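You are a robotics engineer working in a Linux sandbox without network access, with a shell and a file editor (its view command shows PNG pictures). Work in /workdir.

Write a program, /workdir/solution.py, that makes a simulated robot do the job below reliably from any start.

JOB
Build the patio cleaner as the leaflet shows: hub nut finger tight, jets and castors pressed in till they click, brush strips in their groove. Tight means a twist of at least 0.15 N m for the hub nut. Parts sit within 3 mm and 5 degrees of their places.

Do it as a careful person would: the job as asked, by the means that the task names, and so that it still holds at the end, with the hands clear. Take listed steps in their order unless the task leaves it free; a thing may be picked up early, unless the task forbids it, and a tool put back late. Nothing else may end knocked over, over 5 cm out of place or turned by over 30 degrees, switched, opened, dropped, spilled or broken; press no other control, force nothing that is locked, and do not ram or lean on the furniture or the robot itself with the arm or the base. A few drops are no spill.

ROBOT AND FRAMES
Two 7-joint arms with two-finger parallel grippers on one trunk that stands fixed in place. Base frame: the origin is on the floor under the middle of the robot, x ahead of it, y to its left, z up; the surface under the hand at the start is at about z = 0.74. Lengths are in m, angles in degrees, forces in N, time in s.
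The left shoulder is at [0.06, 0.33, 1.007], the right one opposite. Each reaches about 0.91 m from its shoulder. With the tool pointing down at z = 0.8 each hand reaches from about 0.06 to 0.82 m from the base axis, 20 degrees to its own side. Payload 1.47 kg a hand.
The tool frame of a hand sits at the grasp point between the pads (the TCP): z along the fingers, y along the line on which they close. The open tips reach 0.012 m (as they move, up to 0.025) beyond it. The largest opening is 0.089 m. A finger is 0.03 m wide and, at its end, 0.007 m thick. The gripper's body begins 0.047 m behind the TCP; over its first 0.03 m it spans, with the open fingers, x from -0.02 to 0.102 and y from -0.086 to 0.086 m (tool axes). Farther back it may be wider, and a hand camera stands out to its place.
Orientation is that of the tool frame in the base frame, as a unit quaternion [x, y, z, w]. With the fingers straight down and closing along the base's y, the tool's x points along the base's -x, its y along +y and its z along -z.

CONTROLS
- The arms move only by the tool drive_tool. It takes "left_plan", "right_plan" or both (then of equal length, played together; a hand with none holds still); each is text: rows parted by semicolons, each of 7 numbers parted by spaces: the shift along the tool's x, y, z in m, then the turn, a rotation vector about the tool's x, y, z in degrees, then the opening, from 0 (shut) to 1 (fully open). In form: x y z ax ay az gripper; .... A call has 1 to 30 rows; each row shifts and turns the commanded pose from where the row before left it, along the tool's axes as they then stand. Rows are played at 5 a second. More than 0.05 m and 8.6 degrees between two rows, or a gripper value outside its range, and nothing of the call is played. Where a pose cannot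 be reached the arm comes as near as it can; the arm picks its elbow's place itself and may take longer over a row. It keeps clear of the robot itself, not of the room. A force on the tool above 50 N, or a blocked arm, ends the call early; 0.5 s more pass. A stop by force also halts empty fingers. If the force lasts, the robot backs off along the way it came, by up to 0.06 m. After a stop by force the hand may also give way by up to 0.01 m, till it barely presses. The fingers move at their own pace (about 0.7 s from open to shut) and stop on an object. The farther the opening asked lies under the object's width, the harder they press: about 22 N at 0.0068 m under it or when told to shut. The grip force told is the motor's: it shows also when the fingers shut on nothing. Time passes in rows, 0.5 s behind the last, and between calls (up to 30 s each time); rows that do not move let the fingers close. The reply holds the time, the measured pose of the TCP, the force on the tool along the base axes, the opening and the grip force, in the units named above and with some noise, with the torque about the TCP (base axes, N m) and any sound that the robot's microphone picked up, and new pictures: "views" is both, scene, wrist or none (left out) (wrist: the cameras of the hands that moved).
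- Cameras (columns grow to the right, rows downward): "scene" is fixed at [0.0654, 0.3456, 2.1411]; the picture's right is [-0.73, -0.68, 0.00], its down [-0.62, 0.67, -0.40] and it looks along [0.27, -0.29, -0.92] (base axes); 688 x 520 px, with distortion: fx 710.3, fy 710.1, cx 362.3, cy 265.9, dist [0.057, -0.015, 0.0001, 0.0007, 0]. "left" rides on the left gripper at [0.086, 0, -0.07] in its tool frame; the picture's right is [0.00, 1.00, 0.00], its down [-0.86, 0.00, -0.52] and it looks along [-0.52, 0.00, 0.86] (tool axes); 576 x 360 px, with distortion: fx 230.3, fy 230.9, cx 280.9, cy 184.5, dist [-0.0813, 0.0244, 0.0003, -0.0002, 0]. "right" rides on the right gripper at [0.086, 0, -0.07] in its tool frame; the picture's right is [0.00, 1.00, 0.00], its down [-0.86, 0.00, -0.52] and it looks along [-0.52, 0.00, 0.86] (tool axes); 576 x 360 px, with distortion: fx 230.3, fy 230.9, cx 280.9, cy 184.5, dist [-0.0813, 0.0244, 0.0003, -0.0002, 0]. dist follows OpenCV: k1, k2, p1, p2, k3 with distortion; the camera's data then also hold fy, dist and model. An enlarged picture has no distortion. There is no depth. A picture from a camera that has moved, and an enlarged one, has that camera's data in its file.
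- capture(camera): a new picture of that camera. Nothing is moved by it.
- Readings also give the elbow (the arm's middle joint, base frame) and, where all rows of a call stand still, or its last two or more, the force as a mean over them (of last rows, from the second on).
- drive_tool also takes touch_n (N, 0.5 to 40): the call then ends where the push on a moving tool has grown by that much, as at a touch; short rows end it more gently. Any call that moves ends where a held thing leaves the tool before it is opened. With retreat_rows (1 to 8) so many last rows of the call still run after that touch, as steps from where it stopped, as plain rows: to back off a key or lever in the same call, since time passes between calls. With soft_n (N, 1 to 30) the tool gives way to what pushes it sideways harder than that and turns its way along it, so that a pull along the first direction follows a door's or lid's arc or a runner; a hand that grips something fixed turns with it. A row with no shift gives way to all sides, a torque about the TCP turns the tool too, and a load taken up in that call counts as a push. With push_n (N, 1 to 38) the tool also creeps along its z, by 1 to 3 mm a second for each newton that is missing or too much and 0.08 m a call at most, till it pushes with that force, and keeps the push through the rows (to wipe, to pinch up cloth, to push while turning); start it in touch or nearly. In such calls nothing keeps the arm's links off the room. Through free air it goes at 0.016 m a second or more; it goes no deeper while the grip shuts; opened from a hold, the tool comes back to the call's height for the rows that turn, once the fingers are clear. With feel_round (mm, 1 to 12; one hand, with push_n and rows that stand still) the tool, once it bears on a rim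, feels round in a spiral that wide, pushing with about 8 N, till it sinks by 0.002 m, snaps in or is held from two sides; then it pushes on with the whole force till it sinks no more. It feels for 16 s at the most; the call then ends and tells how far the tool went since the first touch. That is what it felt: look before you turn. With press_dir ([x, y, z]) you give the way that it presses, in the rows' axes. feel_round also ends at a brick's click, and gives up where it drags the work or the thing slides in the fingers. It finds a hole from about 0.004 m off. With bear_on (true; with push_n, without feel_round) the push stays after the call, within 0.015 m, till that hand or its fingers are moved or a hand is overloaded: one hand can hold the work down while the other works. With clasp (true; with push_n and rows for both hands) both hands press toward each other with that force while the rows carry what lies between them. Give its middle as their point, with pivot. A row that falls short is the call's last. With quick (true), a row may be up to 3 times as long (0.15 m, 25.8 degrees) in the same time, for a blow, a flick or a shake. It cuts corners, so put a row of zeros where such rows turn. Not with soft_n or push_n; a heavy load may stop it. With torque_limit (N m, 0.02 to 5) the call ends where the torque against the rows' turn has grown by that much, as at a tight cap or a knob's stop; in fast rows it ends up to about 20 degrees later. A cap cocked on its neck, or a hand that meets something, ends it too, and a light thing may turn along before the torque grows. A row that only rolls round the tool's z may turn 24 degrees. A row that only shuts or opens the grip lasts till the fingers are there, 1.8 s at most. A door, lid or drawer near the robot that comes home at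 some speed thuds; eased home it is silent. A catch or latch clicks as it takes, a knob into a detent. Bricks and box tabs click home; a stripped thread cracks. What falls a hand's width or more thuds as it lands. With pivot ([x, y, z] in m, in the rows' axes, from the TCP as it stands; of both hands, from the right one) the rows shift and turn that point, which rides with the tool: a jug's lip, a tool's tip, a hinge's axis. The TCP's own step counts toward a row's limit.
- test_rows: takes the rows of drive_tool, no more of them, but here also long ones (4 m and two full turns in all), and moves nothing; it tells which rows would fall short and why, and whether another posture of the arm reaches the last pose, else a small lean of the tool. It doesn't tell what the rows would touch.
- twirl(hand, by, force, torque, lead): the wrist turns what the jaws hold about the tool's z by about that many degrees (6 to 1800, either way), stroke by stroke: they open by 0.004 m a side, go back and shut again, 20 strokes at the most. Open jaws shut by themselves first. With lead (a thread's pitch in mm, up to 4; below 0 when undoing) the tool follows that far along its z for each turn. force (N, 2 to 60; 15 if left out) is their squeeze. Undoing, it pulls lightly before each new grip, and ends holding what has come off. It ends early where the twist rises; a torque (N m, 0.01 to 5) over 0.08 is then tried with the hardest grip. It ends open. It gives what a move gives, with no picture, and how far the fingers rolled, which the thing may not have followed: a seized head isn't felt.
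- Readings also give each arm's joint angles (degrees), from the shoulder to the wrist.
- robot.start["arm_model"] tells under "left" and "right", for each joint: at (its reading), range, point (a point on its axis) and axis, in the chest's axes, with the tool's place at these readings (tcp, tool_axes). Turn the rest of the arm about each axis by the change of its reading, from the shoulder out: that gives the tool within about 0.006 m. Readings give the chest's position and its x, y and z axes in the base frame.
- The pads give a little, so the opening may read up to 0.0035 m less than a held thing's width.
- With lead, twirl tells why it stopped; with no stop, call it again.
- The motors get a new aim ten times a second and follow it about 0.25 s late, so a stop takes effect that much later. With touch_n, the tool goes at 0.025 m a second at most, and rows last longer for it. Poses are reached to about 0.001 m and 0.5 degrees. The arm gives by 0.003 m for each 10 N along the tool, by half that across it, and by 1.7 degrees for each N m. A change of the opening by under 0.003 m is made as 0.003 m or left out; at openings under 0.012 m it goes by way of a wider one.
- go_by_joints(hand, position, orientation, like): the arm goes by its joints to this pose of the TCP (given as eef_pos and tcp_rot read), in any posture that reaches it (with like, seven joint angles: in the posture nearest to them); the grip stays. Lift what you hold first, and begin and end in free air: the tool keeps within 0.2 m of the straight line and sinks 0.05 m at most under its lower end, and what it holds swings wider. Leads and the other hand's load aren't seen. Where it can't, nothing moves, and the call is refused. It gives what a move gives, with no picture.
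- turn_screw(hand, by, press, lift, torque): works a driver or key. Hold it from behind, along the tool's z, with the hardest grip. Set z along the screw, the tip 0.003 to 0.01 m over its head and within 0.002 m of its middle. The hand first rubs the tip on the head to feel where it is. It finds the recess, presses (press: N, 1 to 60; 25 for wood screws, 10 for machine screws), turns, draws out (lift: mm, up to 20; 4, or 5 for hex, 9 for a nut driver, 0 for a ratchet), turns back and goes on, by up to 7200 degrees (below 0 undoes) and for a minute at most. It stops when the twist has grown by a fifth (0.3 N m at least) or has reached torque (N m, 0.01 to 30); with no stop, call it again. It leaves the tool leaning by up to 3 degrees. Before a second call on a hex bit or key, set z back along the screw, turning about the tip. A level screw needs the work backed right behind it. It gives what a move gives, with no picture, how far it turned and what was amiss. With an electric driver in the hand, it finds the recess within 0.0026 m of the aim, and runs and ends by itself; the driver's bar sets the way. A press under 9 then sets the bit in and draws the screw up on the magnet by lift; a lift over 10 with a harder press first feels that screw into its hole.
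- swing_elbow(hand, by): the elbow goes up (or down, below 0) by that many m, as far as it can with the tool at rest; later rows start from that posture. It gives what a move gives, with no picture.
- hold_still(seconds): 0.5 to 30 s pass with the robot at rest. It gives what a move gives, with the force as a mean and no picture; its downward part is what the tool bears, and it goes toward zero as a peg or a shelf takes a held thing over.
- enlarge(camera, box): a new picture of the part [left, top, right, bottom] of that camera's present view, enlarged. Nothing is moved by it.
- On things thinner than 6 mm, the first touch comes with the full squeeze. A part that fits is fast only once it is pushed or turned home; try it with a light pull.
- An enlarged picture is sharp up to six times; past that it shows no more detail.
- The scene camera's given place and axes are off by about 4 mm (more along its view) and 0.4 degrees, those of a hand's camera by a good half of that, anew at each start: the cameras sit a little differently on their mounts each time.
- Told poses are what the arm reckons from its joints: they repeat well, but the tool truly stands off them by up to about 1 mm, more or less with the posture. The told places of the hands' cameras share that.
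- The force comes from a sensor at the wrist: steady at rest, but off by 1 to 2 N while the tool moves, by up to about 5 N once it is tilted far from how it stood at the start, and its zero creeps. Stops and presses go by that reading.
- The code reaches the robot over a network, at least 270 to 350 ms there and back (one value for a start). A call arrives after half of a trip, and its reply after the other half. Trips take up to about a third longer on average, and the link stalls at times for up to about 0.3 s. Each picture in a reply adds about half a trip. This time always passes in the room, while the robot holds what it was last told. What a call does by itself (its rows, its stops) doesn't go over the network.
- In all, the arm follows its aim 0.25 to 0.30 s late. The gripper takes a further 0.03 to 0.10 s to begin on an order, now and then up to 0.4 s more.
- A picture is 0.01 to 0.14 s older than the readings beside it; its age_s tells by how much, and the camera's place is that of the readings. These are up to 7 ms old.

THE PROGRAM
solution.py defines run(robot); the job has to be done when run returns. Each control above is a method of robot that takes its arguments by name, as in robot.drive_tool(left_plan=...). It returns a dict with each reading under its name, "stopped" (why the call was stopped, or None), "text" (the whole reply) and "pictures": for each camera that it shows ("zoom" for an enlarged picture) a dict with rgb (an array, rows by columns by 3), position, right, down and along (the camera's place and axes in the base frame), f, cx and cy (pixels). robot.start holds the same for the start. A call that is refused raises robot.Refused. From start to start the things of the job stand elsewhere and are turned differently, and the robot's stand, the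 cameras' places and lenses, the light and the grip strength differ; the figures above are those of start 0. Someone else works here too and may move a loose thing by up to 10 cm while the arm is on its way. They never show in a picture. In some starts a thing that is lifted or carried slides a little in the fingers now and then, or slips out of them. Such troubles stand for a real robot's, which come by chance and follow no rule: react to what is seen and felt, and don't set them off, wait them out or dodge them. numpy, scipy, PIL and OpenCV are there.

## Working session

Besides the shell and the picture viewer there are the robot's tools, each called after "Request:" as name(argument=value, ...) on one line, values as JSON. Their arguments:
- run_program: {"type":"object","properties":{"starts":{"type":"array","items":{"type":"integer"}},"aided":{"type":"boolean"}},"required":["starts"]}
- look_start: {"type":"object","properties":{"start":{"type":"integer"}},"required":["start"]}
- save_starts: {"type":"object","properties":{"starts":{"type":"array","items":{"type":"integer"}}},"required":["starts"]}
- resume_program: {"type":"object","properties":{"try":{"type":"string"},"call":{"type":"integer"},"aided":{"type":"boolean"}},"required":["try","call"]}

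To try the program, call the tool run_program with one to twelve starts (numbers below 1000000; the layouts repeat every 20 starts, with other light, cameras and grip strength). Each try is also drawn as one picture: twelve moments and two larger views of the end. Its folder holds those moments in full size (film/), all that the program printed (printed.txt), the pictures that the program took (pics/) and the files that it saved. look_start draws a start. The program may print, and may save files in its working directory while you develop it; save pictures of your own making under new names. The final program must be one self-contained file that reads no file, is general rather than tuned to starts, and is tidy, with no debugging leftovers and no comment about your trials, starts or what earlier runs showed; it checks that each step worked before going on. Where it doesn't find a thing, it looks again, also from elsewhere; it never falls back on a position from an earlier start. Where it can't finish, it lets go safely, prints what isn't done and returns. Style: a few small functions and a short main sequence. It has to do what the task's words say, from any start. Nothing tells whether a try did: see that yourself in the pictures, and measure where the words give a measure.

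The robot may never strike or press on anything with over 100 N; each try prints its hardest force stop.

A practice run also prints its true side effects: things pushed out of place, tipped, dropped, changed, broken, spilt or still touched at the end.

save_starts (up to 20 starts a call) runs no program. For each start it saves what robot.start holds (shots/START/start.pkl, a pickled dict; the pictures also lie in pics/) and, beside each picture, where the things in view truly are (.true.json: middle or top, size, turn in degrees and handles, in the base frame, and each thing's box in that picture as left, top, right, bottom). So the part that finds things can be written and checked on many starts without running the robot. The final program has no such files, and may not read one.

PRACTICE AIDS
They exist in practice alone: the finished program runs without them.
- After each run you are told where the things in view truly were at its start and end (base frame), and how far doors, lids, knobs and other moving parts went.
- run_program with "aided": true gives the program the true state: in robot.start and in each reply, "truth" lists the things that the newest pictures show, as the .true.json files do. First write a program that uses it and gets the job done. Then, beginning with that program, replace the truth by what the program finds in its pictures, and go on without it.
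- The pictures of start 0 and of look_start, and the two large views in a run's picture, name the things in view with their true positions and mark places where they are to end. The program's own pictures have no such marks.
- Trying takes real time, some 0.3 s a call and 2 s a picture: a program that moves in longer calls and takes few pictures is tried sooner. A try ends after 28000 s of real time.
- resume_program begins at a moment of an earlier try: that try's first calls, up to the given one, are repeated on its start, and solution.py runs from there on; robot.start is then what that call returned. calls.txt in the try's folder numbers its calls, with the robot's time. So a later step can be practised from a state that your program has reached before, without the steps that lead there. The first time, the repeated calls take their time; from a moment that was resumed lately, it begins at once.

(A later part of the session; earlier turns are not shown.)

Request:
run_program(starts=[1,2,3,5,8,10,15,16], aided=true)

```text
start 1: the program ran to its end; ended at 2808 s after 1285 calls; force stops 0; side effects: none; picture: runs/010_start1/film.png
truly, at the start (base frame, m): ball bearing middle [0.265, -0.143, 0.753], turned -127.0 degrees; nylon sleeve middle [0.425, -0.312, 0.755], turned -25.0 degrees; spray bar middle [0.377, -0.25, 0.758], turned -90.0 degrees; brush strip middle [0.314, 0.272, 0.766], turned 104.0 degrees; brush strip middle [0.391, 0.25, 0.766], turned 87.0 degrees; brush strip middle [0.455, 0.258, 0.766], turned -81.0 degrees; brush strip middle [0.555, 0.252, 0.766], turned 53.0 degrees; hub nut middle [0.323, -0.339, 0.757], turned 49.0 degrees; water jet middle [0.597, 0.075, 0.749], turned 71.0 degrees; water jet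 middle [0.485, -0.282, 0.759], turned 168.0 degrees; ball castor middle [0.6, -0.18, 0.753], turned -64.0 degrees; ball castor middle [0.523, -0.217, 0.774], turned -90.0 degrees; ball castor middle [0.57, -0.243, 0.764], turned 10.0 degrees; ball castor middle [0.561, -0.314, 0.764], turned -48.0 degrees; cleaner deck middle [0.445, 0.0, 0.779], turned -90.0 degrees; cleaner job board middle [0.425, 0.0, 0.754], turned -90.0 degrees
truly, at the end (base frame, m): ball bearing middle [0.264, -0.143, 0.753], turned -129.0 degrees; spray bar middle [0.437, 0.005, 0.778], turned -97.0 degrees; brush strip middle [0.428, -0.094, 0.8], turned 175.0 degrees; brush strip middle [0.339, 0.014, 0.8], turned 84.0 degrees; brush strip middle [0.446, 0.102, 0.8], turned -5.0 degrees; brush strip middle [0.535, -0.006, 0.8], turned -96.0 degrees; hub nut middle [0.437, 0.004, 0.804], turned 97.0 degrees; water jet middle [0.544, 0.407, 0.749], turned 131.0 degrees; water jet middle [0.426, -0.078, 0.788], turned 90.0 degrees; ball castor middle [0.35, 0.11, 0.799], turned 147.0 degrees; ball castor middle [0.542, 0.091, 0.799], turned -65.0 degrees; ball castor middle [0.332, -0.082, 0.799], turned -48.0 degrees; ball castor middle [0.523, -0.101, 0.799], turned -152.0 degrees
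Not done: bearing
Not done: sleeve
Not done: jet
Not done: jet

start 2: the program ran to its end; ended at 3365 s after 2692 calls; force stops 0; side effects: none; picture: runs/010_start2/film.png
truly, at the start (base frame, m): ball bearing middle [0.266, -0.238, 0.754], turned 106.0 degrees; nylon sleeve middle [0.32, -0.27, 0.755], turned -90.0 degrees; spray bar middle [0.382, -0.319, 0.758], turned 80.0 degrees; brush strip middle [0.323, 0.228, 0.766], turned -85.0 degrees; brush strip middle [0.395, 0.19, 0.766], turned -90.0 degrees; brush strip middle [0.467, 0.226, 0.766], turned 93.0 degrees; brush strip middle [0.552, 0.247, 0.766], turned -71.0 degrees; hub nut middle [0.292, -0.384, 0.757], turned -113.0 degrees; water jet middle [0.447, -0.255, 0.764], turned -90.0 degrees; water jet middle [0.563, -0.309, 0.759], turned -155.0 degrees; ball castor middle [0.604, -0.224, 0.753], turned -62.0 degrees; ball castor middle [0.479, -0.217, 0.764], turned -123.0 degrees; ball castor middle [0.45, -0.403, 0.764], turned 86.0 degrees; ball castor middle [0.509, -0.41, 0.763], turned 158.0 degrees; cleaner deck middle [0.445, -0.05, 0.779], turned -90.0 degrees; cleaner job board middle [0.425, -0.05, 0.754], turned -90.0 degrees
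truly, at the end (base frame, m): ball bearing middle [0.265, -0.238, 0.753], turned 105.0 degrees; nylon sleeve middle [0.32, -0.27, 0.755], turned -90.0 degrees; spray bar middle [0.438, -0.057, 0.772], turned 60.0 degrees; brush strip middle [0.351, -0.01, 0.8], turned 61.0 degrees; brush strip middle [0.524, -0.105, 0.8], turned -118.0 degrees; brush strip middle [0.389, -0.143, 0.8], turned 150.0 degrees; brush strip middle [0.486, 0.029, 0.8], turned -29.0 degrees; hub nut middle [0.438, -0.057, 0.804], turned -79.0 degrees; water jet middle [0.479, 0.015, 0.782], turned -62.0 degrees; water jet middle [0.297, 0.085, 0.759], turned -143.0 degrees; ball castor middle [0.475, -0.188, 0.799], turned -41.0 degrees; ball castor middle [0.479, -0.217, 0.764], turned -123.0 degrees; ball castor middle [0.307, -0.094, 0.799], turned 163.0 degrees; ball castor middle [0.401, 0.074, 0.799], turned 138.0 degrees
Not done: bearing
Not done: sleeve
Not done: jet
Not done: jet
Not done: castor

start 3: the program crashed; ended at 572 s after 210 calls; force stops 0; side effects: none; picture: runs/010_start3/film.png
truly, at the start (base frame, m): ball bearing middle [0.423, -0.171, 0.755], turned -124.0 degrees; nylon sleeve middle [0.447, -0.084, 0.755], turned -97.0 degrees; spray bar middle [0.527, -0.25, 0.758], turned -90.0 degrees; brush strip middle [0.461, 0.261, 0.766], turned 77.0 degrees; brush strip middle [0.545, 0.24, 0.766], turned -90.0 degrees; brush strip middle [0.621, 0.265, 0.766], turned 93.0 degrees; brush strip middle [0.695, 0.269, 0.766], turned -99.0 degrees; hub nut middle [0.459, -0.356, 0.757], turned -10.0 degrees; water jet middle [0.597, -0.205, 0.764], turned -90.0 degrees; water jet middle [0.678, -0.358, 0.759], turned 16.0 degrees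; ball castor middle [0.722, -0.165, 0.763], turned 51.0 degrees; ball castor middle [0.632, -0.145, 0.764], turned 1.0 degrees; ball castor middle [0.57, -0.252, 0.765], turned 165.0 degrees; ball castor middle [0.595, -0.344, 0.764], turned 34.0 degrees; cleaner deck middle [0.595, 0.0, 0.779], turned -90.0 degrees; cleaner job board middle [0.575, 0.0, 0.754], turned -90.0 degrees
truly, at the end (base frame, m): ball bearing middle [0.591, -0.001, 0.765], turned -121.0 degrees; nylon sleeve middle [0.591, -0.001, 0.775], turned -110.0 degrees; spray bar middle [0.527, -0.25, 0.758], turned -90.0 degrees; brush strip middle [0.461, 0.261, 0.766], turned 77.0 degrees; brush strip middle [0.545, 0.24, 0.766], turned -90.0 degrees; brush strip middle [0.621, 0.265, 0.766], turned 93.0 degrees; brush strip middle [0.695, 0.268, 0.766], turned -99.0 degrees; hub nut middle [0.591, -0.001, 0.804], turned 26.0 degrees; water jet middle [0.597, -0.205, 0.764], turned -90.0 degrees; water jet middle [0.678, -0.358, 0.759], turned 16.0 degrees; ball castor middle [0.722, -0.165, 0.763], turned 51.0 degrees; ball castor middle [0.632, -0.145, 0.764], turned 1.0 degrees; ball castor middle [0.569, -0.254, 0.765], turned -149.0 degrees; ball castor middle [0.595, -0.344, 0.764], turned 34.0 degrees; cleaner job board middle [0.575, 0.0, 0.754], turned -90.0 degrees; cleaner deck middle [0.591, -0.001, 0.779], turned -101.0 degrees
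Not done: bar
Traceback (most recent call last):
  File "solution.py", line 1329, in run
    try: _run(Spy(robot))
         ~~~~^^^^^^^^^^^^
  File "solution.py", line 1238, in run
    if not install(hands, world, kind):
           ~~~~~~~^^^^^^^^^^^^^^^^^^^^
  File "solution.py", line 1290, in g
    t0 = time.process_time(); r = f(*a, **k)
                                  ~^^^^^^^^^
  File "solution.py", line 1212, in install
    hand, grasp, spot = choose_transfer(hands, world, part)
                        ~~~~~~~~~~~~~~~^^^^^^^^^^^^^^^^^^^^
  File "solution.py", line 1290, in g
    t0 = time.process_time(); r = f(*a, **k)
                                  ~^^^^^^^^^
  File "solution.py", line 993, in choose_transfer
    for grasp, target in itertools.islice(ways, 0, 160, 8):
                         ~~~~~~~~~~~~~~~~^^^^^^^^^^^^^^^^^
  File "solution.py", line 992, in <genexpr>
    ways = (way for way in ways if direct or leads_on(way[1]))
                           ^^^^
  File "solution.py", line 819, in transfers
    ends = targets[None] @ (inverse(part.pose) @ poses[best])[:, None]
           ~~~~~~~~~~~~~~^~~~~~~~~~~~~~~~~~~~~~~~~~~~~~~~~~~~~~~~~~~~~
ValueError: matmul: Input operand 1 has a mismatch in its core dimension 0, with gufunc signature (n?,k),(k,m?)->(n?,m?) (size 4 is different from 0)

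start 5: the program crashed; ended at 628 s after 235 calls; force stops 0; side effects: patio jet0 is still touched; picture: runs/010_start5/film.png
truly, at the start (base frame, m): ball bearing middle [0.423, -0.237, 0.755], turned -62.0 degrees; nylon sleeve middle [0.48, -0.323, 0.755], turned -85.0 degrees; spray bar middle [0.527, -0.3, 0.758], turned -90.0 degrees; brush strip middle [0.497, 0.242, 0.766], turned -93.0 degrees; brush strip middle [0.423, 0.242, 0.763], turned 109.0 degrees; brush strip middle [0.579, 0.192, 0.766], turned 101.0 degrees; brush strip middle [0.723, 0.221, 0.764], turned 27.0 degrees; hub nut middle [0.469, -0.368, 0.757], turned -139.0 degrees; water jet middle [0.77, -0.269, 0.749], turned -57.0 degrees; water jet middle [0.637, -0.332, 0.759], turned -26.0 degrees; ball castor middle [0.636, -0.211, 0.763], turned -60.0 degrees; ball castor middle [0.673, -0.267, 0.774], turned -90.0 degrees; ball castor middle [0.779, -0.327, 0.753], turned 180.0 degrees; ball castor middle [0.591, -0.35, 0.764], turned 75.0 degrees; cleaner deck middle [0.595, -0.05, 0.779], turned -90.0 degrees; cleaner job board middle [0.575, -0.05, 0.754], turned -90.0 degrees
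truly, at the end (base frame, m): ball bearing middle [0.59, -0.054, 0.765], turned -82.0 degrees; nylon sleeve middle [0.59, -0.054, 0.775], turned -101.0 degrees; spray bar middle [0.59, -0.054, 0.788], turned -90.0 degrees; brush strip middle [0.497, 0.242, 0.766], turned -93.0 degrees; brush strip middle [0.422, 0.242, 0.763], turned 109.0 degrees; brush strip middle [0.579, 0.192, 0.766], turned 101.0 degrees; brush strip middle [0.723, 0.221, 0.764], turned 27.0 degrees; hub nut middle [0.589, -0.054, 0.804], turned -112.0 degrees; water jet middle [0.491, -0.275, 0.772], turned -75.0 degrees; water jet middle [0.637, -0.332, 0.759], turned -26.0 degrees; ball castor middle [0.636, -0.211, 0.763], turned -60.0 degrees; ball castor middle [0.673, -0.267, 0.774], turned -90.0 degrees; ball castor middle [0.779, -0.327, 0.753], turned 180.0 degrees; ball castor middle [0.591, -0.35, 0.764], turned 75.0 degrees; cleaner job board middle [0.575, -0.05, 0.754], turned -90.0 degrees; cleaner deck middle [0.589, -0.054, 0.779], turned -90.0 degrees
Traceback (most recent call last):
  File "solution.py", line 1329, in run
    try: _run(Spy(robot))
         ~~~~^^^^^^^^^^^^
  File "solution.py", line 1238, in run
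    if not install(hands, world, kind):
           ~~~~~~~^^^^^^^^^^^^^^^^^^^^
  File "solution.py", line 1290, in g
    t0 = time.process_time(); r = f(*a, **k)
                                  ~^^^^^^^^^
  File "solution.py", line 1220, in install
    if held is not None and spot is None and fasten(hand, world, kind, held):
                                             ~~~~~~^^^^^^^^^^^^^^^^^^^^^^^^^
  File "solution.py", line 1152, in fasten
    end, held = line_up(hand, world, kind, held)
                ~~~~~~~^^^^^^^^^^^^^^^^^^^^^^^^^
  File "solution.py", line 1290, in g
    t0 = time.process_time(); r = f(*a, **k)
                                  ~^^^^^^^^^
  File "solution.py", line 1060, in line_up
    travel(hand, world, raised(ends[best], rise))
    ~~~~~~^^^^^^^^^^^^^^^^^^^^^^^^^^^^^^^^^^^^^^^
  File "solution.py", line 1290, in g
    t0 = time.process_time(); r = f(*a, **k)
                                  ~^^^^^^^^^
  File "solution.py", line 746, in travel
    arrived = hand.drive(hand.route([*ways, goal]) + [goal] * 2)
  File "solution.py", line 655, in drive
    self.note(self.robot.drive_tool(**self.plan(poses[first:first + 30]), **options))
              ~~~~~~~~~~~~~~~~~~~~~^^^^^^^^^^^^^^^^^^^^^^^^^^^^^^^^^^^^^^^^^^^^^^^^^
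  File "solution.py", line 1259, in f
    r = getattr(s.r, name)(**kw); s.n += 1; s.t = r.get('t', s.t) or s.t
Refused: row 3 steps farther than a row can; nothing moved

start 8: the program crashed; ended at 1276 s after 823 calls; force stops 0; side effects: patio castor0 is still touched; picture: runs/010_start8/film.png
truly, at the start (base frame, m): ball bearing middle [0.315, -0.284, 0.753], turned -30.0 degrees; nylon sleeve middle [0.517, -0.409, 0.755], turned 83.0 degrees; spray bar middle [0.427, -0.35, 0.758], turned -90.0 degrees; brush strip middle [0.386, 0.174, 0.766], turned -93.0 degrees; brush strip middle [0.445, 0.14, 0.766], turned -90.0 degrees; brush strip middle [0.507, 0.14, 0.766], turned -90.0 degrees; brush strip middle [0.619, 0.209, 0.764], turned -178.0 degrees; hub nut middle [0.363, -0.416, 0.757], turned 113.0 degrees; water jet middle [0.652, -0.19, 0.749], turned -26.0 degrees; water jet middle [0.468, -0.366, 0.759], turned -33.0 degrees; ball castor middle [0.468, -0.295, 0.765], turned -157.0 degrees; ball castor middle [0.524, -0.265, 0.764], turned -90.0 degrees; ball castor middle [0.604, -0.354, 0.763], turned 180.0 degrees; ball castor middle [0.563, -0.5, 0.753], turned -84.0 degrees; cleaner deck middle [0.495, -0.1, 0.779], turned -90.0 degrees; cleaner job board middle [0.475, -0.1, 0.754], turned -90.0 degrees
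truly, at the end (base frame, m): ball bearing middle [0.492, -0.101, 0.765], turned -68.0 degrees; nylon sleeve middle [0.492, -0.101, 0.775], turned 100.0 degrees; spray bar middle [0.493, -0.101, 0.788], turned 91.0 degrees; brush strip middle [0.386, 0.174, 0.766], turned -93.0 degrees; brush strip middle [0.445, 0.14, 0.766], turned -90.0 degrees; brush strip middle [0.507, 0.14, 0.766], turned -90.0 degrees; brush strip middle [0.62, 0.209, 0.764], turned -178.0 degrees; hub nut middle [0.492, -0.101, 0.804], turned 160.0 degrees; water jet middle [0.494, -0.184, 0.798], turned 39.0 degrees; water jet middle [0.348, -0.279, 0.759], turned 110.0 degrees; ball castor middle [0.468, -0.295, 0.777], turned -167.0 degrees; ball castor middle [0.524, -0.265, 0.764], turned -90.0 degrees; ball castor middle [0.603, -0.354, 0.763], turned 180.0 degrees; ball castor middle [0.563, -0.5, 0.753], turned -84.0 degrees; cleaner job board middle [0.475, -0.1, 0.754], turned -90.0 degrees; cleaner deck middle [0.492, -0.101, 0.779], turned -90.0 degrees
Not done: jet
Traceback (most recent call last):
  File "solution.py", line 1329, in run
    try: _run(Spy(robot))
         ~~~~^^^^^^^^^^^^
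  File "solution.py", line 1238, in run
    if not install(hands, world, kind):
           ~~~~~~~^^^^^^^^^^^^^^^^^^^^
  File "solution.py", line 1290, in g
    t0 = time.process_time(); r = f(*a, **k)
                                  ~^^^^^^^^^
  File "solution.py", line 1220, in install
    if held is not None and spot is None and fasten(hand, world, kind, held):
                                             ~~~~~~^^^^^^^^^^^^^^^^^^^^^^^^^
  File "solution.py", line 1152, in fasten
    end, held = line_up(hand, world, kind, held)
                ~~~~~~~^^^^^^^^^^^^^^^^^^^^^^^^^
  File "solution.py", line 1290, in g
    t0 = time.process_time(); r = f(*a, **k)
                                  ~^^^^^^^^^
  File "solution.py", line 1060, in line_up
    travel(hand, world, raised(ends[best], rise))
    ~~~~~~^^^^^^^^^^^^^^^^^^^^^^^^^^^^^^^^^^^^^^^
  File "solution.py", line 1290, in g
    t0 = time.process_time(); r = f(*a, **k)
                                  ~^^^^^^^^^
  File "solution.py", line 746, in travel
    arrived = hand.drive(hand.route([*ways, goal]) + [goal] * 2)
  File "solution.py", line 655, in drive
    self.note(self.robot.drive_tool(**self.plan(poses[first:first + 30]), **options))
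              ~~~~~~~~~~~~~~~~~~~~~^^^^^^^^^^^^^^^^^^^^^^^^^^^^^^^^^^^^^^^^^^^^^^^^^
  File "solution.py", line 1259, in f
    r = getattr(s.r, name)(**kw); s.n += 1; s.t = r.get('t', s.t) or s.t
Refused: row 3 steps farther than a row can; nothing moved

start 10: the program ran to its end; ended at 1701 s after 760 calls; force stops 0; side effects: none; picture: runs/010_start10/film.png
truly, at the start (base frame, m): ball bearing middle [0.411, -0.154, 0.755], turned -176.0 degrees; nylon sleeve middle [0.505, -0.301, 0.755], turned 77.0 degrees; spray bar middle [0.388, -0.349, 0.758], turned 177.0 degrees; brush strip middle [0.383, 0.24, 0.766], turned -90.0 degrees; brush strip middle [0.445, 0.24, 0.766], turned -90.0 degrees; brush strip middle [0.507, 0.24, 0.766], turned -90.0 degrees; brush strip middle [0.598, 0.281, 0.766], turned 100.0 degrees; hub nut middle [0.512, -0.348, 0.757], turned 174.0 degrees; water jet middle [0.497, -0.171, 0.759], turned 125.0 degrees; water jet middle [0.364, -0.221, 0.759], turned -173.0 degrees; ball castor middle [0.639, -0.18, 0.754], turned -2.0 degrees; ball castor middle [0.573, -0.217, 0.774], turned -90.0 degrees; ball castor middle [0.599, -0.385, 0.753], turned -78.0 degrees; ball castor middle [0.446, -0.245, 0.764], turned 67.0 degrees; cleaner deck middle [0.495, 0.0, 0.779], turned -90.0 degrees; cleaner job board middle [0.475, 0.0, 0.754], turned -90.0 degrees
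truly, at the end (base frame, m): ball bearing middle [0.511, -0.001, 0.765], turned -161.0 degrees; nylon sleeve middle [0.511, -0.001, 0.775], turned -175.0 degrees; spray bar middle [0.511, -0.001, 0.788], turned -95.0 degrees; brush strip middle [0.609, -0.009, 0.8], turned -94.0 degrees; brush strip middle [0.504, -0.1, 0.8], turned 176.0 degrees; brush strip middle [0.518, 0.097, 0.8], turned -4.0 degrees; brush strip middle [0.412, 0.007, 0.8], turned 86.0 degrees; hub nut middle [0.511, -0.001, 0.804], turned -147.0 degrees; water jet middle [0.504, -0.084, 0.798], turned 72.0 degrees; water jet middle [0.517, 0.081, 0.798], turned -80.0 degrees; ball castor middle [0.422, 0.102, 0.799], turned -151.0 degrees; ball castor middle [0.599, -0.104, 0.799], turned -79.0 degrees; ball castor middle [0.599, -0.385, 0.753], turned -78.0 degrees; ball castor middle [0.407, -0.09, 0.799], turned -97.0 degrees
Not done: castor

start 15: the program ran to its end; ended at 2175 s after 1121 calls; force stops 0; side effects: none; picture: runs/010_start15/film.png
truly, at the start (base frame, m): ball bearing middle [0.271, -0.222, 0.755], turned -100.0 degrees; nylon sleeve middle [0.451, -0.435, 0.755], turned -161.0 degrees; spray bar middle [0.377, -0.35, 0.758], turned -90.0 degrees; brush strip middle [0.285, 0.153, 0.766], turned -81.0 degrees; brush strip middle [0.395, 0.14, 0.766], turned -90.0 degrees; brush strip middle [0.457, 0.14, 0.766], turned -90.0 degrees; brush strip middle [0.613, 0.23, 0.755], turned 108.0 degrees; hub nut middle [0.324, -0.415, 0.757], turned -34.0 degrees; water jet middle [0.57, -0.303, 0.759], turned 5.0 degrees; water jet middle [0.481, -0.349, 0.759], turned 176.0 degrees; ball castor middle [0.603, -0.253, 0.753], turned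 82.0 degrees; ball castor middle [0.482, -0.292, 0.763], turned 135.0 degrees; ball castor middle [0.569, -0.37, 0.764], turned 156.0 degrees; ball castor middle [0.482, -0.434, 0.764], turned 158.0 degrees; cleaner deck middle [0.445, -0.1, 0.779], turned -90.0 degrees; cleaner job board middle [0.425, -0.1, 0.754], turned -90.0 degrees
truly, at the end (base frame, m): ball bearing middle [0.441, -0.104, 0.765], turned -66.0 degrees; nylon sleeve middle [0.441, -0.104, 0.775], turned -153.0 degrees; spray bar middle [0.441, -0.104, 0.788], turned 90.0 degrees; brush strip middle [0.477, -0.105, 0.772], turned -81.0 degrees; brush strip middle [0.477, -0.002, 0.785], turned -91.0 degrees; brush strip middle [0.454, 0.136, 0.766], turned -91.0 degrees; brush strip middle [0.446, 0.38, 0.755], turned 180.0 degrees; hub nut middle [0.441, -0.104, 0.804], turned -24.0 degrees; water jet middle [0.441, -0.187, 0.798], turned -14.0 degrees; water jet middle [0.441, -0.021, 0.798], turned -123.0 degrees; ball castor middle [0.537, -0.008, 0.799], turned 84.0 degrees; ball castor middle [0.345, -0.007, 0.799], turned 32.0 degrees; ball castor middle [0.344, -0.199, 0.799], turned 149.0 degrees; ball castor middle [0.536, -0.2, 0.799], turned -77.0 degrees; cleaner deck middle [0.441, -0.104, 0.779], turned -90.0 degrees; cleaner job board middle [0.425, -0.1, 0.754], turned -90.0 degrees
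Not done: strip
Not done: strip
Not done: strip
Not done: strip

start 16: the program crashed; ended at 997 s after 354 calls; force stops 0; side effects: patio jet1 is still touched; picture: runs/010_start16/film.png
truly, at the start (base frame, m): ball bearing middle [0.392, -0.086, 0.755], turned -167.0 degrees; nylon sleeve middle [0.385, -0.251, 0.755], turned 10.0 degrees; spray bar middle [0.466, -0.29, 0.758], turned -107.0 degrees; brush strip middle [0.433, 0.29, 0.766], turned -90.0 degrees; brush strip middle [0.495, 0.29, 0.766], turned -90.0 degrees; brush strip middle [0.571, 0.328, 0.766], turned -62.0 degrees; brush strip middle [0.717, 0.363, 0.755], turned -93.0 degrees; hub nut middle [0.563, -0.256, 0.757], turned 58.0 degrees; water jet middle [0.679, -0.137, 0.759], turned 124.0 degrees; water jet middle [0.579, -0.301, 0.759], turned -115.0 degrees; ball castor middle [0.531, -0.102, 0.764], turned 103.0 degrees; ball castor middle [0.582, -0.14, 0.764], turned 145.0 degrees; ball castor middle [0.664, -0.321, 0.757], turned -95.0 degrees; ball castor middle [0.693, -0.219, 0.754], turned 85.0 degrees; cleaner deck middle [0.545, 0.05, 0.779], turned -90.0 degrees; cleaner job board middle [0.525, 0.05, 0.754], turned -90.0 degrees
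truly, at the end (base frame, m): ball bearing middle [0.54, 0.046, 0.765], turned -169.0 degrees; nylon sleeve middle [0.54, 0.046, 0.775], turned 39.0 degrees; spray bar middle [0.54, 0.046, 0.788], turned -94.0 degrees; brush strip middle [0.433, 0.29, 0.766], turned -90.0 degrees; brush strip middle [0.495, 0.29, 0.766], turned -90.0 degrees; brush strip middle [0.571, 0.328, 0.766], turned -62.0 degrees; brush strip middle [0.717, 0.363, 0.755], turned -93.0 degrees; hub nut middle [0.54, 0.045, 0.804], turned 62.0 degrees; water jet middle [0.534, -0.037, 0.798], turned -69.0 degrees; water jet middle [0.58, -0.3, 0.772], turned -115.0 degrees; ball castor middle [0.531, -0.102, 0.764], turned 103.0 degrees; ball castor middle [0.582, -0.14, 0.764], turned 145.0 degrees; ball castor middle [0.664, -0.321, 0.757], turned -95.0 degrees; ball castor middle [0.693, -0.217, 0.754], turned 89.0 degrees; washing basket middle [0.77, -0.47, 0.785], turned 0.0 degrees; blue t-shirt middle [0.776, -0.466, 0.79], its own corners (two of the hem, then the upper outer ends) [[0.819, -0.367, 0.746], [0.801, -0.399, 0.745], [0.737, -0.369, 0.774], [0.751, -0.369, 0.748]], the middle of its top edge [0.755, -0.525, 0.822], 12% lying open
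Traceback (most recent call last):
  File "solution.py", line 1329, in run
    try: _run(Spy(robot))
         ~~~~^^^^^^^^^^^^
  File "solution.py", line 1238, in run
    if not install(hands, world, kind):
           ~~~~~~~^^^^^^^^^^^^^^^^^^^^
  File "solution.py", line 1290, in g
    t0 = time.process_time(); r = f(*a, **k)
                                  ~^^^^^^^^^
  File "solution.py", line 1220, in install
    if held is not None and spot is None and fasten(hand, world, kind, held):
                                             ~~~~~~^^^^^^^^^^^^^^^^^^^^^^^^^
  File "solution.py", line 1152, in fasten
    end, held = line_up(hand, world, kind, held)
                ~~~~~~~^^^^^^^^^^^^^^^^^^^^^^^^^
  File "solution.py", line 1290, in g
    t0 = time.process_time(); r = f(*a, **k)
                                  ~^^^^^^^^^
  File "solution.py", line 1060, in line_up
    travel(hand, world, raised(ends[best], rise))
    ~~~~~~^^^^^^^^^^^^^^^^^^^^^^^^^^^^^^^^^^^^^^^
  File "solution.py", line 1290, in g
    t0 = time.process_time(); r = f(*a, **k)
                                  ~^^^^^^^^^
  File "solution.py", line 746, in travel
    arrived = hand.drive(hand.route([*ways, goal]) + [goal] * 2)
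  File "solution.py", line 655, in drive
    self.note(self.robot.drive_tool(**self.plan(poses[first:first + 30]), **options))
              ~~~~~~~~~~~~~~~~~~~~~^^^^^^^^^^^^^^^^^^^^^^^^^^^^^^^^^^^^^^^^^^^^^^^^^
  File "solution.py", line 1259, in f
    r = getattr(s.r, name)(**kw); s.n += 1; s.t = r.get('t', s.t) or s.t
Refused: row 3 steps farther than a row can; nothing moved
```

```bash
cd /workdir && ls && wc -l src/*.py && cat dev/mk.sh && python3 dev/sum.py 010 | cut -c1-1500
```

```text
__pycache__
dev
pics
runs
shots
solution.py
src
start0
  106 src/a_base.py
  103 src/b_shapes.py
  163 src/c_sight.py
  201 src/d_world.py
  123 src/e_hand.py
  152 src/f_plan.py
  393 src/g_job.py
 1241 total
#!/bin/bash
# usage: mk.sh lib exp  -> solution.py
cat "$@" > /workdir/solution.py; python3 -m py_compile /workdir/solution.py
1: bea!FAIL NOPLAN@147 NOPLAN@157 NOPLAN@166 NOPLAN@175 NOPLAN@185 NOPLAN@194 NOPLAN@204 NOPLAN@213 NOPLAN@223 NOPLAN@232 | sle!FAIL. none@309 none@330 none@623 | bar | nut follow_deckF@1246 follow_deckF@1253. | jet!FAIL relay pickfail@1297 relay pickfail@1341 relay relay pickfail@1430 relay. relay relay relay relay | jet!FAIL relay relay relay relay relay relay relay relay relay relay | cas f. | cas | cas relay pickfail@2268 relay pickfail@2301. | cas relay pickfail@2405 relay pickfail@2436 relay. | str | str f. | str | str ['END 2807s']
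2: bea!FAIL NOPLAN@158 NOPLAN@201 NOPLAN@244 NOPLAN@288 NOPLAN@331 NOPLAN@375 NOPLAN@418 NOPLAN@462 NOPLAN@505 NOPLAN@549 | sle!FAIL none@886 | bar none@1294 none@1321 f. | nut pickfail@1434. | jet!FAIL press_homeF@1707. relay. press_homeF@1894. relay relay relay relay relay relay | jet!FAIL relay relay relay relay relay relay relay relay relay relay | cas | cas | cas | cas!FAIL NOPLAN@2992 NOPLAN@3002 NOPLAN@3012 NOPLAN@3022 NOPLAN@3031 NOPLAN@3041 NOPLAN@3051 NOPLAN@3060 NOPLAN@3070 NOPLAN@3080 | str | str f. | str | str ['END 3364s']
3: bea | sle pickfail@205 f. | bar!FAIL NOPLAN@279 NOPLAN@288 NOPLAN@297 NOPLAN@306 NOPLAN@315 NOPLAN@325 NOPLAN@334 NOPLAN@343 NOPLAN@352 NOPLAN@361 | nut ['ValueError: matmul: Input operand 1 has a mismatch in its core dimension 0, with gufunc signature (n?,k),(k,m?)->(n?,m?) (size 4 is different from 0)', 'END 570s']
5: bea NOPLAN@133 f. | sle | bar | nut ['relay', 'END 627s']
8: bea | sle f. | bar | nut | jet relay. | jet!FAIL relay short@683 short@686 relay short@725 short@728 relay short@790 short@794 relay short@856 short@859 relay short@922 short@925 relay short@988 short@991 relay short@1059 short@1062 relay short@1124 short@1128 relay short@1190 short@1193 relay ['END 1275s']
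10: bea | sle f. | bar | nut | jet relay. | jet | cas relay short@755 short@763. | cas short@803 short@811 short@816. | cas none@868. | cas!FAIL none@951 none@1030 none@1119 none@1209 none@1295 | str | str | str f lower_inF@1515 f lower_inF@1544 f lower_inF@1575. | str f follow_deckF@1667 follow_deckF@1672 follow_deckF@1677. ['END 1700s']
15: bea | sle f. | bar | nut | jet | jet relay. | cas relay f short@833 short@856. | cas short@865 short@903 short@907 short@911 short@915 short@920 short@924 LOST@924 NOPLAN@953 relay. | cas | cas relay f short@1254 short@1267. | str!FAIL relay relay relay none@1413 short@1451 short@1455 short@1460 short@1464 short@1469 short@1473 LOST@1473 short@1484 short@1493 relay relay pickfail@1573 relay pickfail@1609 relay pickfail@1645 relay pickfail@1682 | str!FAIL relay pickfail@1718 relay NOPLAN@1783 short@1790 short@1793 none@1793 short@1856 short@1861 short@1866 short@1870 short@1875 short@1879 LOST@1879 short@1890 short@1898 short@1906 short@1909 NOPLAN@1909 short@1918 short@1920 none@1920 short@1927 short@1936 short@1944 short@1947 NOPLAN@1947 short@1956 short@1958 NOPLAN@1958 short@1966 short@1968 NOPLAN@1968 | str!FAIL short@1977 short@1979 NOPLAN@1979 short@1987 short@1989 NOPLAN@1989 short@1996 short@1998 NOPLAN@1998 short@2006 short@2008 NOPLAN@2008 short@2016 short@2018 NOPLAN@2018 short@2026 short@2028 NOPLAN@2028 short@2036 short@2038 NOPLAN@2038 short@2045 short@2047 NOPLAN@2047 short@2056 short@2058 NOPLAN@2058 short@2065 short@2067 NOPLAN@2067 | str!FAIL short@2075 short@2077 NOPLAN@2077 short@2085 short@2087 NOPLAN@2087 short@2094 short@2096 NOPLAN@2096 short@2105 short@2107 NOPLAN@2107 short@2114 short@2116 NOPLAN@2116 short@2124 short@2126 NOPLAN@2126 short@2134 short@2136 NOPLAN@2136 short@2143 short@2145 NOPLAN@2145 short@2154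 short@2156 NOPLAN@2156 short@2164 
16: bea NOPLAN@154. | sle none@380 none@559 f. | bar | nut | jet ['END 995s']
```

```bash
cd /workdir && cat src/a_base.py src/b_shapes.py
```

```text
"""Builds the patio cleaner: hub stack, jets, castors and brush strips.

Lengths are in mm, angles in degrees, forces in N. A pose is a 4 x 4 matrix in the base frame.
"""
import collections
import copy
import itertools

import cv2
import numpy as np
from scipy import ndimage
from scipy.optimize import least_squares
from scipy.spatial import cKDTree
from scipy.spatial.transform import Rotation

TABLE, BOARD = 740.0, 750.0
UP = np.array([0.0, 0.0, 1.0])


# ---------------------------------------------------------------- geometry

def frame(axes=np.eye(3), origin=(0, 0, 0)):
    pose = np.eye(4)
    pose[:3, :3], pose[:3, 3] = axes, origin
    return pose


def shift(x, y, z):
    return frame(origin=(x, y, z))


def turn(axis, angle):
    return frame(Rotation.from_euler(axis, angle, degrees=True).as_matrix())


def nudge(step):
    """The pose of a shift and a rotation vector."""
    return frame(Rotation.from_rotvec(step[3:], degrees=True).as_matrix(), step[:3])


def difference(a, b):
    """The shift and rotation vector, in the base's axes, that lead from pose a to pose b."""
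    return np.r_[b[:3, 3] - a[:3, 3], Rotation.from_matrix(b[:3, :3] @ a[:3, :3].T).as_rotvec(degrees=True)]


def stepped(pose, step):
    """The pose that lies this difference away."""
    return frame(nudge(step)[:3, :3] @ pose[:3, :3], pose[:3, 3] + step[:3])


def apply(pose, points):
    return (np.reshape(points, (-1, 3)) @ pose[:3, :3].T + pose[:3, 3]).reshape(np.shape(points))


def inverse(pose):
    return frame(pose[:3, :3].T, -pose[:3, 3] @ pose[:3, :3])


def length(vectors):
    return np.sqrt(np.einsum('...i,...i', vectors, vectors))


def unit(vectors):
    return vectors / (length(vectors)[..., None] + 1e-12)


def azimuth(vector):
    return np.degrees(np.arctan2(vector[..., 1], vector[..., 0]))


def angle_between(a, b):
    return np.degrees(np.arccos(np.clip(unit(a) @ unit(b), -1, 1)))


def swing(a, b):
    """The shortest turn that takes one direction to another, as a rotation vector."""
    return unit(np.cross(a, b)) * angle_between(a, b)


def rotation(vector):
    return nudge(np.r_[0, 0, 0, vector])


def about(point, motion):
    """A motion made about this point in place of the origin."""
    return shift(*point) @ motion @ shift(*np.negative(point))


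def raised(pose, height):
    return shift(0, 0, height) @ pose


def around(centre, x, y, z=0):
    """The corners of a box with these half sizes."""
    return centre + np.array(list(itertools.product((-x, x), (-y, y), (-z, z))))


def wrap(angle):
    return (angle + 180) % 360 - 180


def spread(low, high, pitch):
    """The middles of equal steps, each at most a pitch long, between two values or points."""
    count = max(1, int(np.ceil(np.linalg.norm(np.subtract(high, low)) / pitch)))
    return np.linspace(low, high, 2 * count + 1)[1::2]


# ---------------------------------------------------------------- shapes of the parts

class Piece:
    """A turned body, given by rows of (height, bore radius, outer radius), over an arc about the y axis."""

    def __init__(self, colour, rows, place=np.eye(4), arc=360):
        self.colour, self.rows, self.place, self.arc = colour, np.array(rows, float), place, np.radians(arc)
        self.outline = self.rows[:, [2, 0]]
        self.section = np.vstack([self.outline, self.rows[::-1, [1, 0]]])
        self.sides = [(a, b) for a, b in zip(self.section, np.roll(self.section, 1, 0)) if length(a - b) and a[0] + b[0]]

    def circle(self, radius, height, pitch):
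        angles = spread(-self.arc / 2 * radius, self.arc / 2 * radius, pitch) / max(radius, 1e-6)
        out = np.c_[np.sin(angles), np.cos(angles), 0 * angles]
        return radius * out + height * UP, np.cross(UP, out)

    def line(self, a, b, angle, pitch):
        ends = [[r * np.sin(angle), r * np.cos(angle), z] for r, z in (a, b)]
        points = spread(*ends, pitch)
        return points, np.tile(unit(np.subtract(*ends)), (len(points), 1))

    def edges(self, eye, pitch):
        """Points on the creases and on the limbs as seen from the eye, and their directions."""
        eye = apply(inverse(self.place), eye)
        curves = [self.circle(r, z, pitch) for r, z in np.unique(self.section, axis=0) if r > 0]
        for a, b in zip(self.outline, self.outline[1:]):
            cosine = (a[0] + (b[0] - a[0]) / (b[1] - a[1]) * (eye[2] - a[1])) / (length(eye[:2]) + 1e-9)
            if abs(cosine) < 1 and self.arc > 6:
                curves += [self.line(a, b, np.arctan2(*eye[:2]) + s * np.arccos(cosine), pitch) for s in (1, -1)]
        if self.arc < 6 and len(self.outline) > 1:
            curves += [self.line(a, b, s * self.arc / 2, pitch) for s in (1, -1) for a, b in self.sides]
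        points, directions = map(np.vstack, zip(*curves))
        return apply(self.place, points), directions @ self.place[:3, :3].T

    def skin(self, pitch):
        """Points all over the surface, and their normals."""
        points, normals = [], []
        for a, b in self.sides:
            rise, run = unit(a - b)[::-1]
            for radius, height in spread(a, b, pitch):
                circle, directions = self.circle(radius, height, pitch)
                points.append(circle)
                normals.append(rise * np.cross(directions, UP) - run * UP)
        return apply(self.place, np.vstack(points)), np.vstack(normals) @ self.place[:3, :3].T

    def holds(self, points, margin=0.1):
        x, y, z = np.moveaxis(apply(inverse(self.place), points), -1, 0)
        heights, bores, radii = self.rows.T
        radius = np.hypot(x, y)
        return ((z > heights[0] + margin) & (z < heights[-1] - margin) & (np.abs(np.arctan2(x, y)) <= self.arc / 2)
                & (radius > np.interp(z, heights, bores) + margin) & (radius < np.interp(z, heights, radii) - margin))


class Shape:
    """A rigid thing made of pieces. The gain makes up for edges that are faint by nature."""

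    def __init__(self, pitch, *pieces, gain=1):
        self.pitch, self.pieces, self.gain = pitch, pieces, gain
        self.cloud = np.vstack([piece.skin(2.5)[0] for piece in pieces])
        self.paints = [(piece.colour, *piece.skin(2 * pitch)) for piece in pieces if piece.colour]

    def seen(self, points, eye):
        rays = points[:, None] + unit(eye - points)[:, None] * np.geomspace(0.4, 36, 14)[:, None]
        return ~np.any([piece.holds(rays).any(1) for piece in self.pieces], 0)

    def edges(self, eye):
        points, directions = map(np.vstack, zip(*[piece.edges(eye, self.pitch) for piece in self.pieces]))
        seen = self.seen(points, eye)
        return points[seen], directions[seen]


def face(bore, radius, height, place=np.eye(4), arc=360, colour=None):
    return Piece(colour, [(height, bore, radius)], place, arc)


def ring(bore, radius, height, inner, outer, place=np.eye(4)):
    """A ring with chamfers of these sizes on its inner and outer edges."""
    ends, depth = (bore + inner, radius - outer), max(inner, outer)
    return Piece(None, [(0, *ends), (depth, bore, radius), (height - depth, bore, radius), (height, *ends)], place)


LUGS = [turn('z', angle) @ shift(136, 0, 0) for angle in (45, -45, 135, -135)]
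DECK = Shape(3, face(0, 90.9, 5.5), face(17.2, 19.5, 13.7), face(103.7, 106.6, 41.2), face(115.1, 119.1, 41.2),
             *[face(0, 12, 41.2, lug @ turn('z', -90), 180) for lug in LUGS], *[face(0, 5.1, 40.8, lug) for lug in LUGS])
SOCKETS = [shift(x, 0, 15.6) for x in (83.1, -83.1)]
SHAPES = {
    'bearing': Shape(1.5, ring(6.2, 16, 10.2, 1, 0.8), face(9, 13.5, 10.2, colour='blue')),
    'sleeve': Shape(1.2, ring(6.2, 11.1, 10.2, 0.8, 0.6), face(7, 10.5, 10.2, colour='white')),
    'bar': Shape(1.5, ring(6.2, 14.6, 15.6, 0.8, 0.6),
                 Piece(None, [(-76, 0, 4.8), (76, 0, 4.8)], shift(0, 0, 7.3) @ turn('y', 90)),
                 *[ring(4.6, 8.6, 14, 0.9, 0.5, socket @ shift(0, 0, -14)) for socket in SOCKETS],
                 *[face(5.5, 8.1, 0, socket, colour='brass') for socket in SOCKETS], gain=1.3),
    'nut': Shape(1.5, ring(5.2, 14.1, 12.4, 0.3, 0.8), face(5.5, 13.3, 12.4, colour='brass')),
    'jet': Shape(1, Piece('red', [(0, 0, 9), (11.6, 0, 8.45), (13, 0, 6.9)]), face(0, 3.5, 13.2),
                 Piece('brass', [(-10.3, 0, 3.3), (-9.1, 0, 4.5), (0, 0, 4.5)])),
    'castor': Shape(1.5, Piece('black', [(0, 0, 12.6), (17.8, 0, 12.6), (21, 0, 10.5)]),
                    Piece(None, [(21, 0, 9), (26.5, 0, 3.5)]),
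                    Piece(None, [(-15.1, 0, 3.6), (-13.6, 0, 5), (0, 0, 5)])),
    'strip': Shape(2.5, Piece('grey', [(12.5, 108.7, 113.3), (31, 108, 114)], shift(0, -111, 0), 78),
                   Piece('brass', [(0, 107.2, 114.8), (12.5, 107.2, 114.8)], shift(0, -111, 0), 78.8)),
}
```

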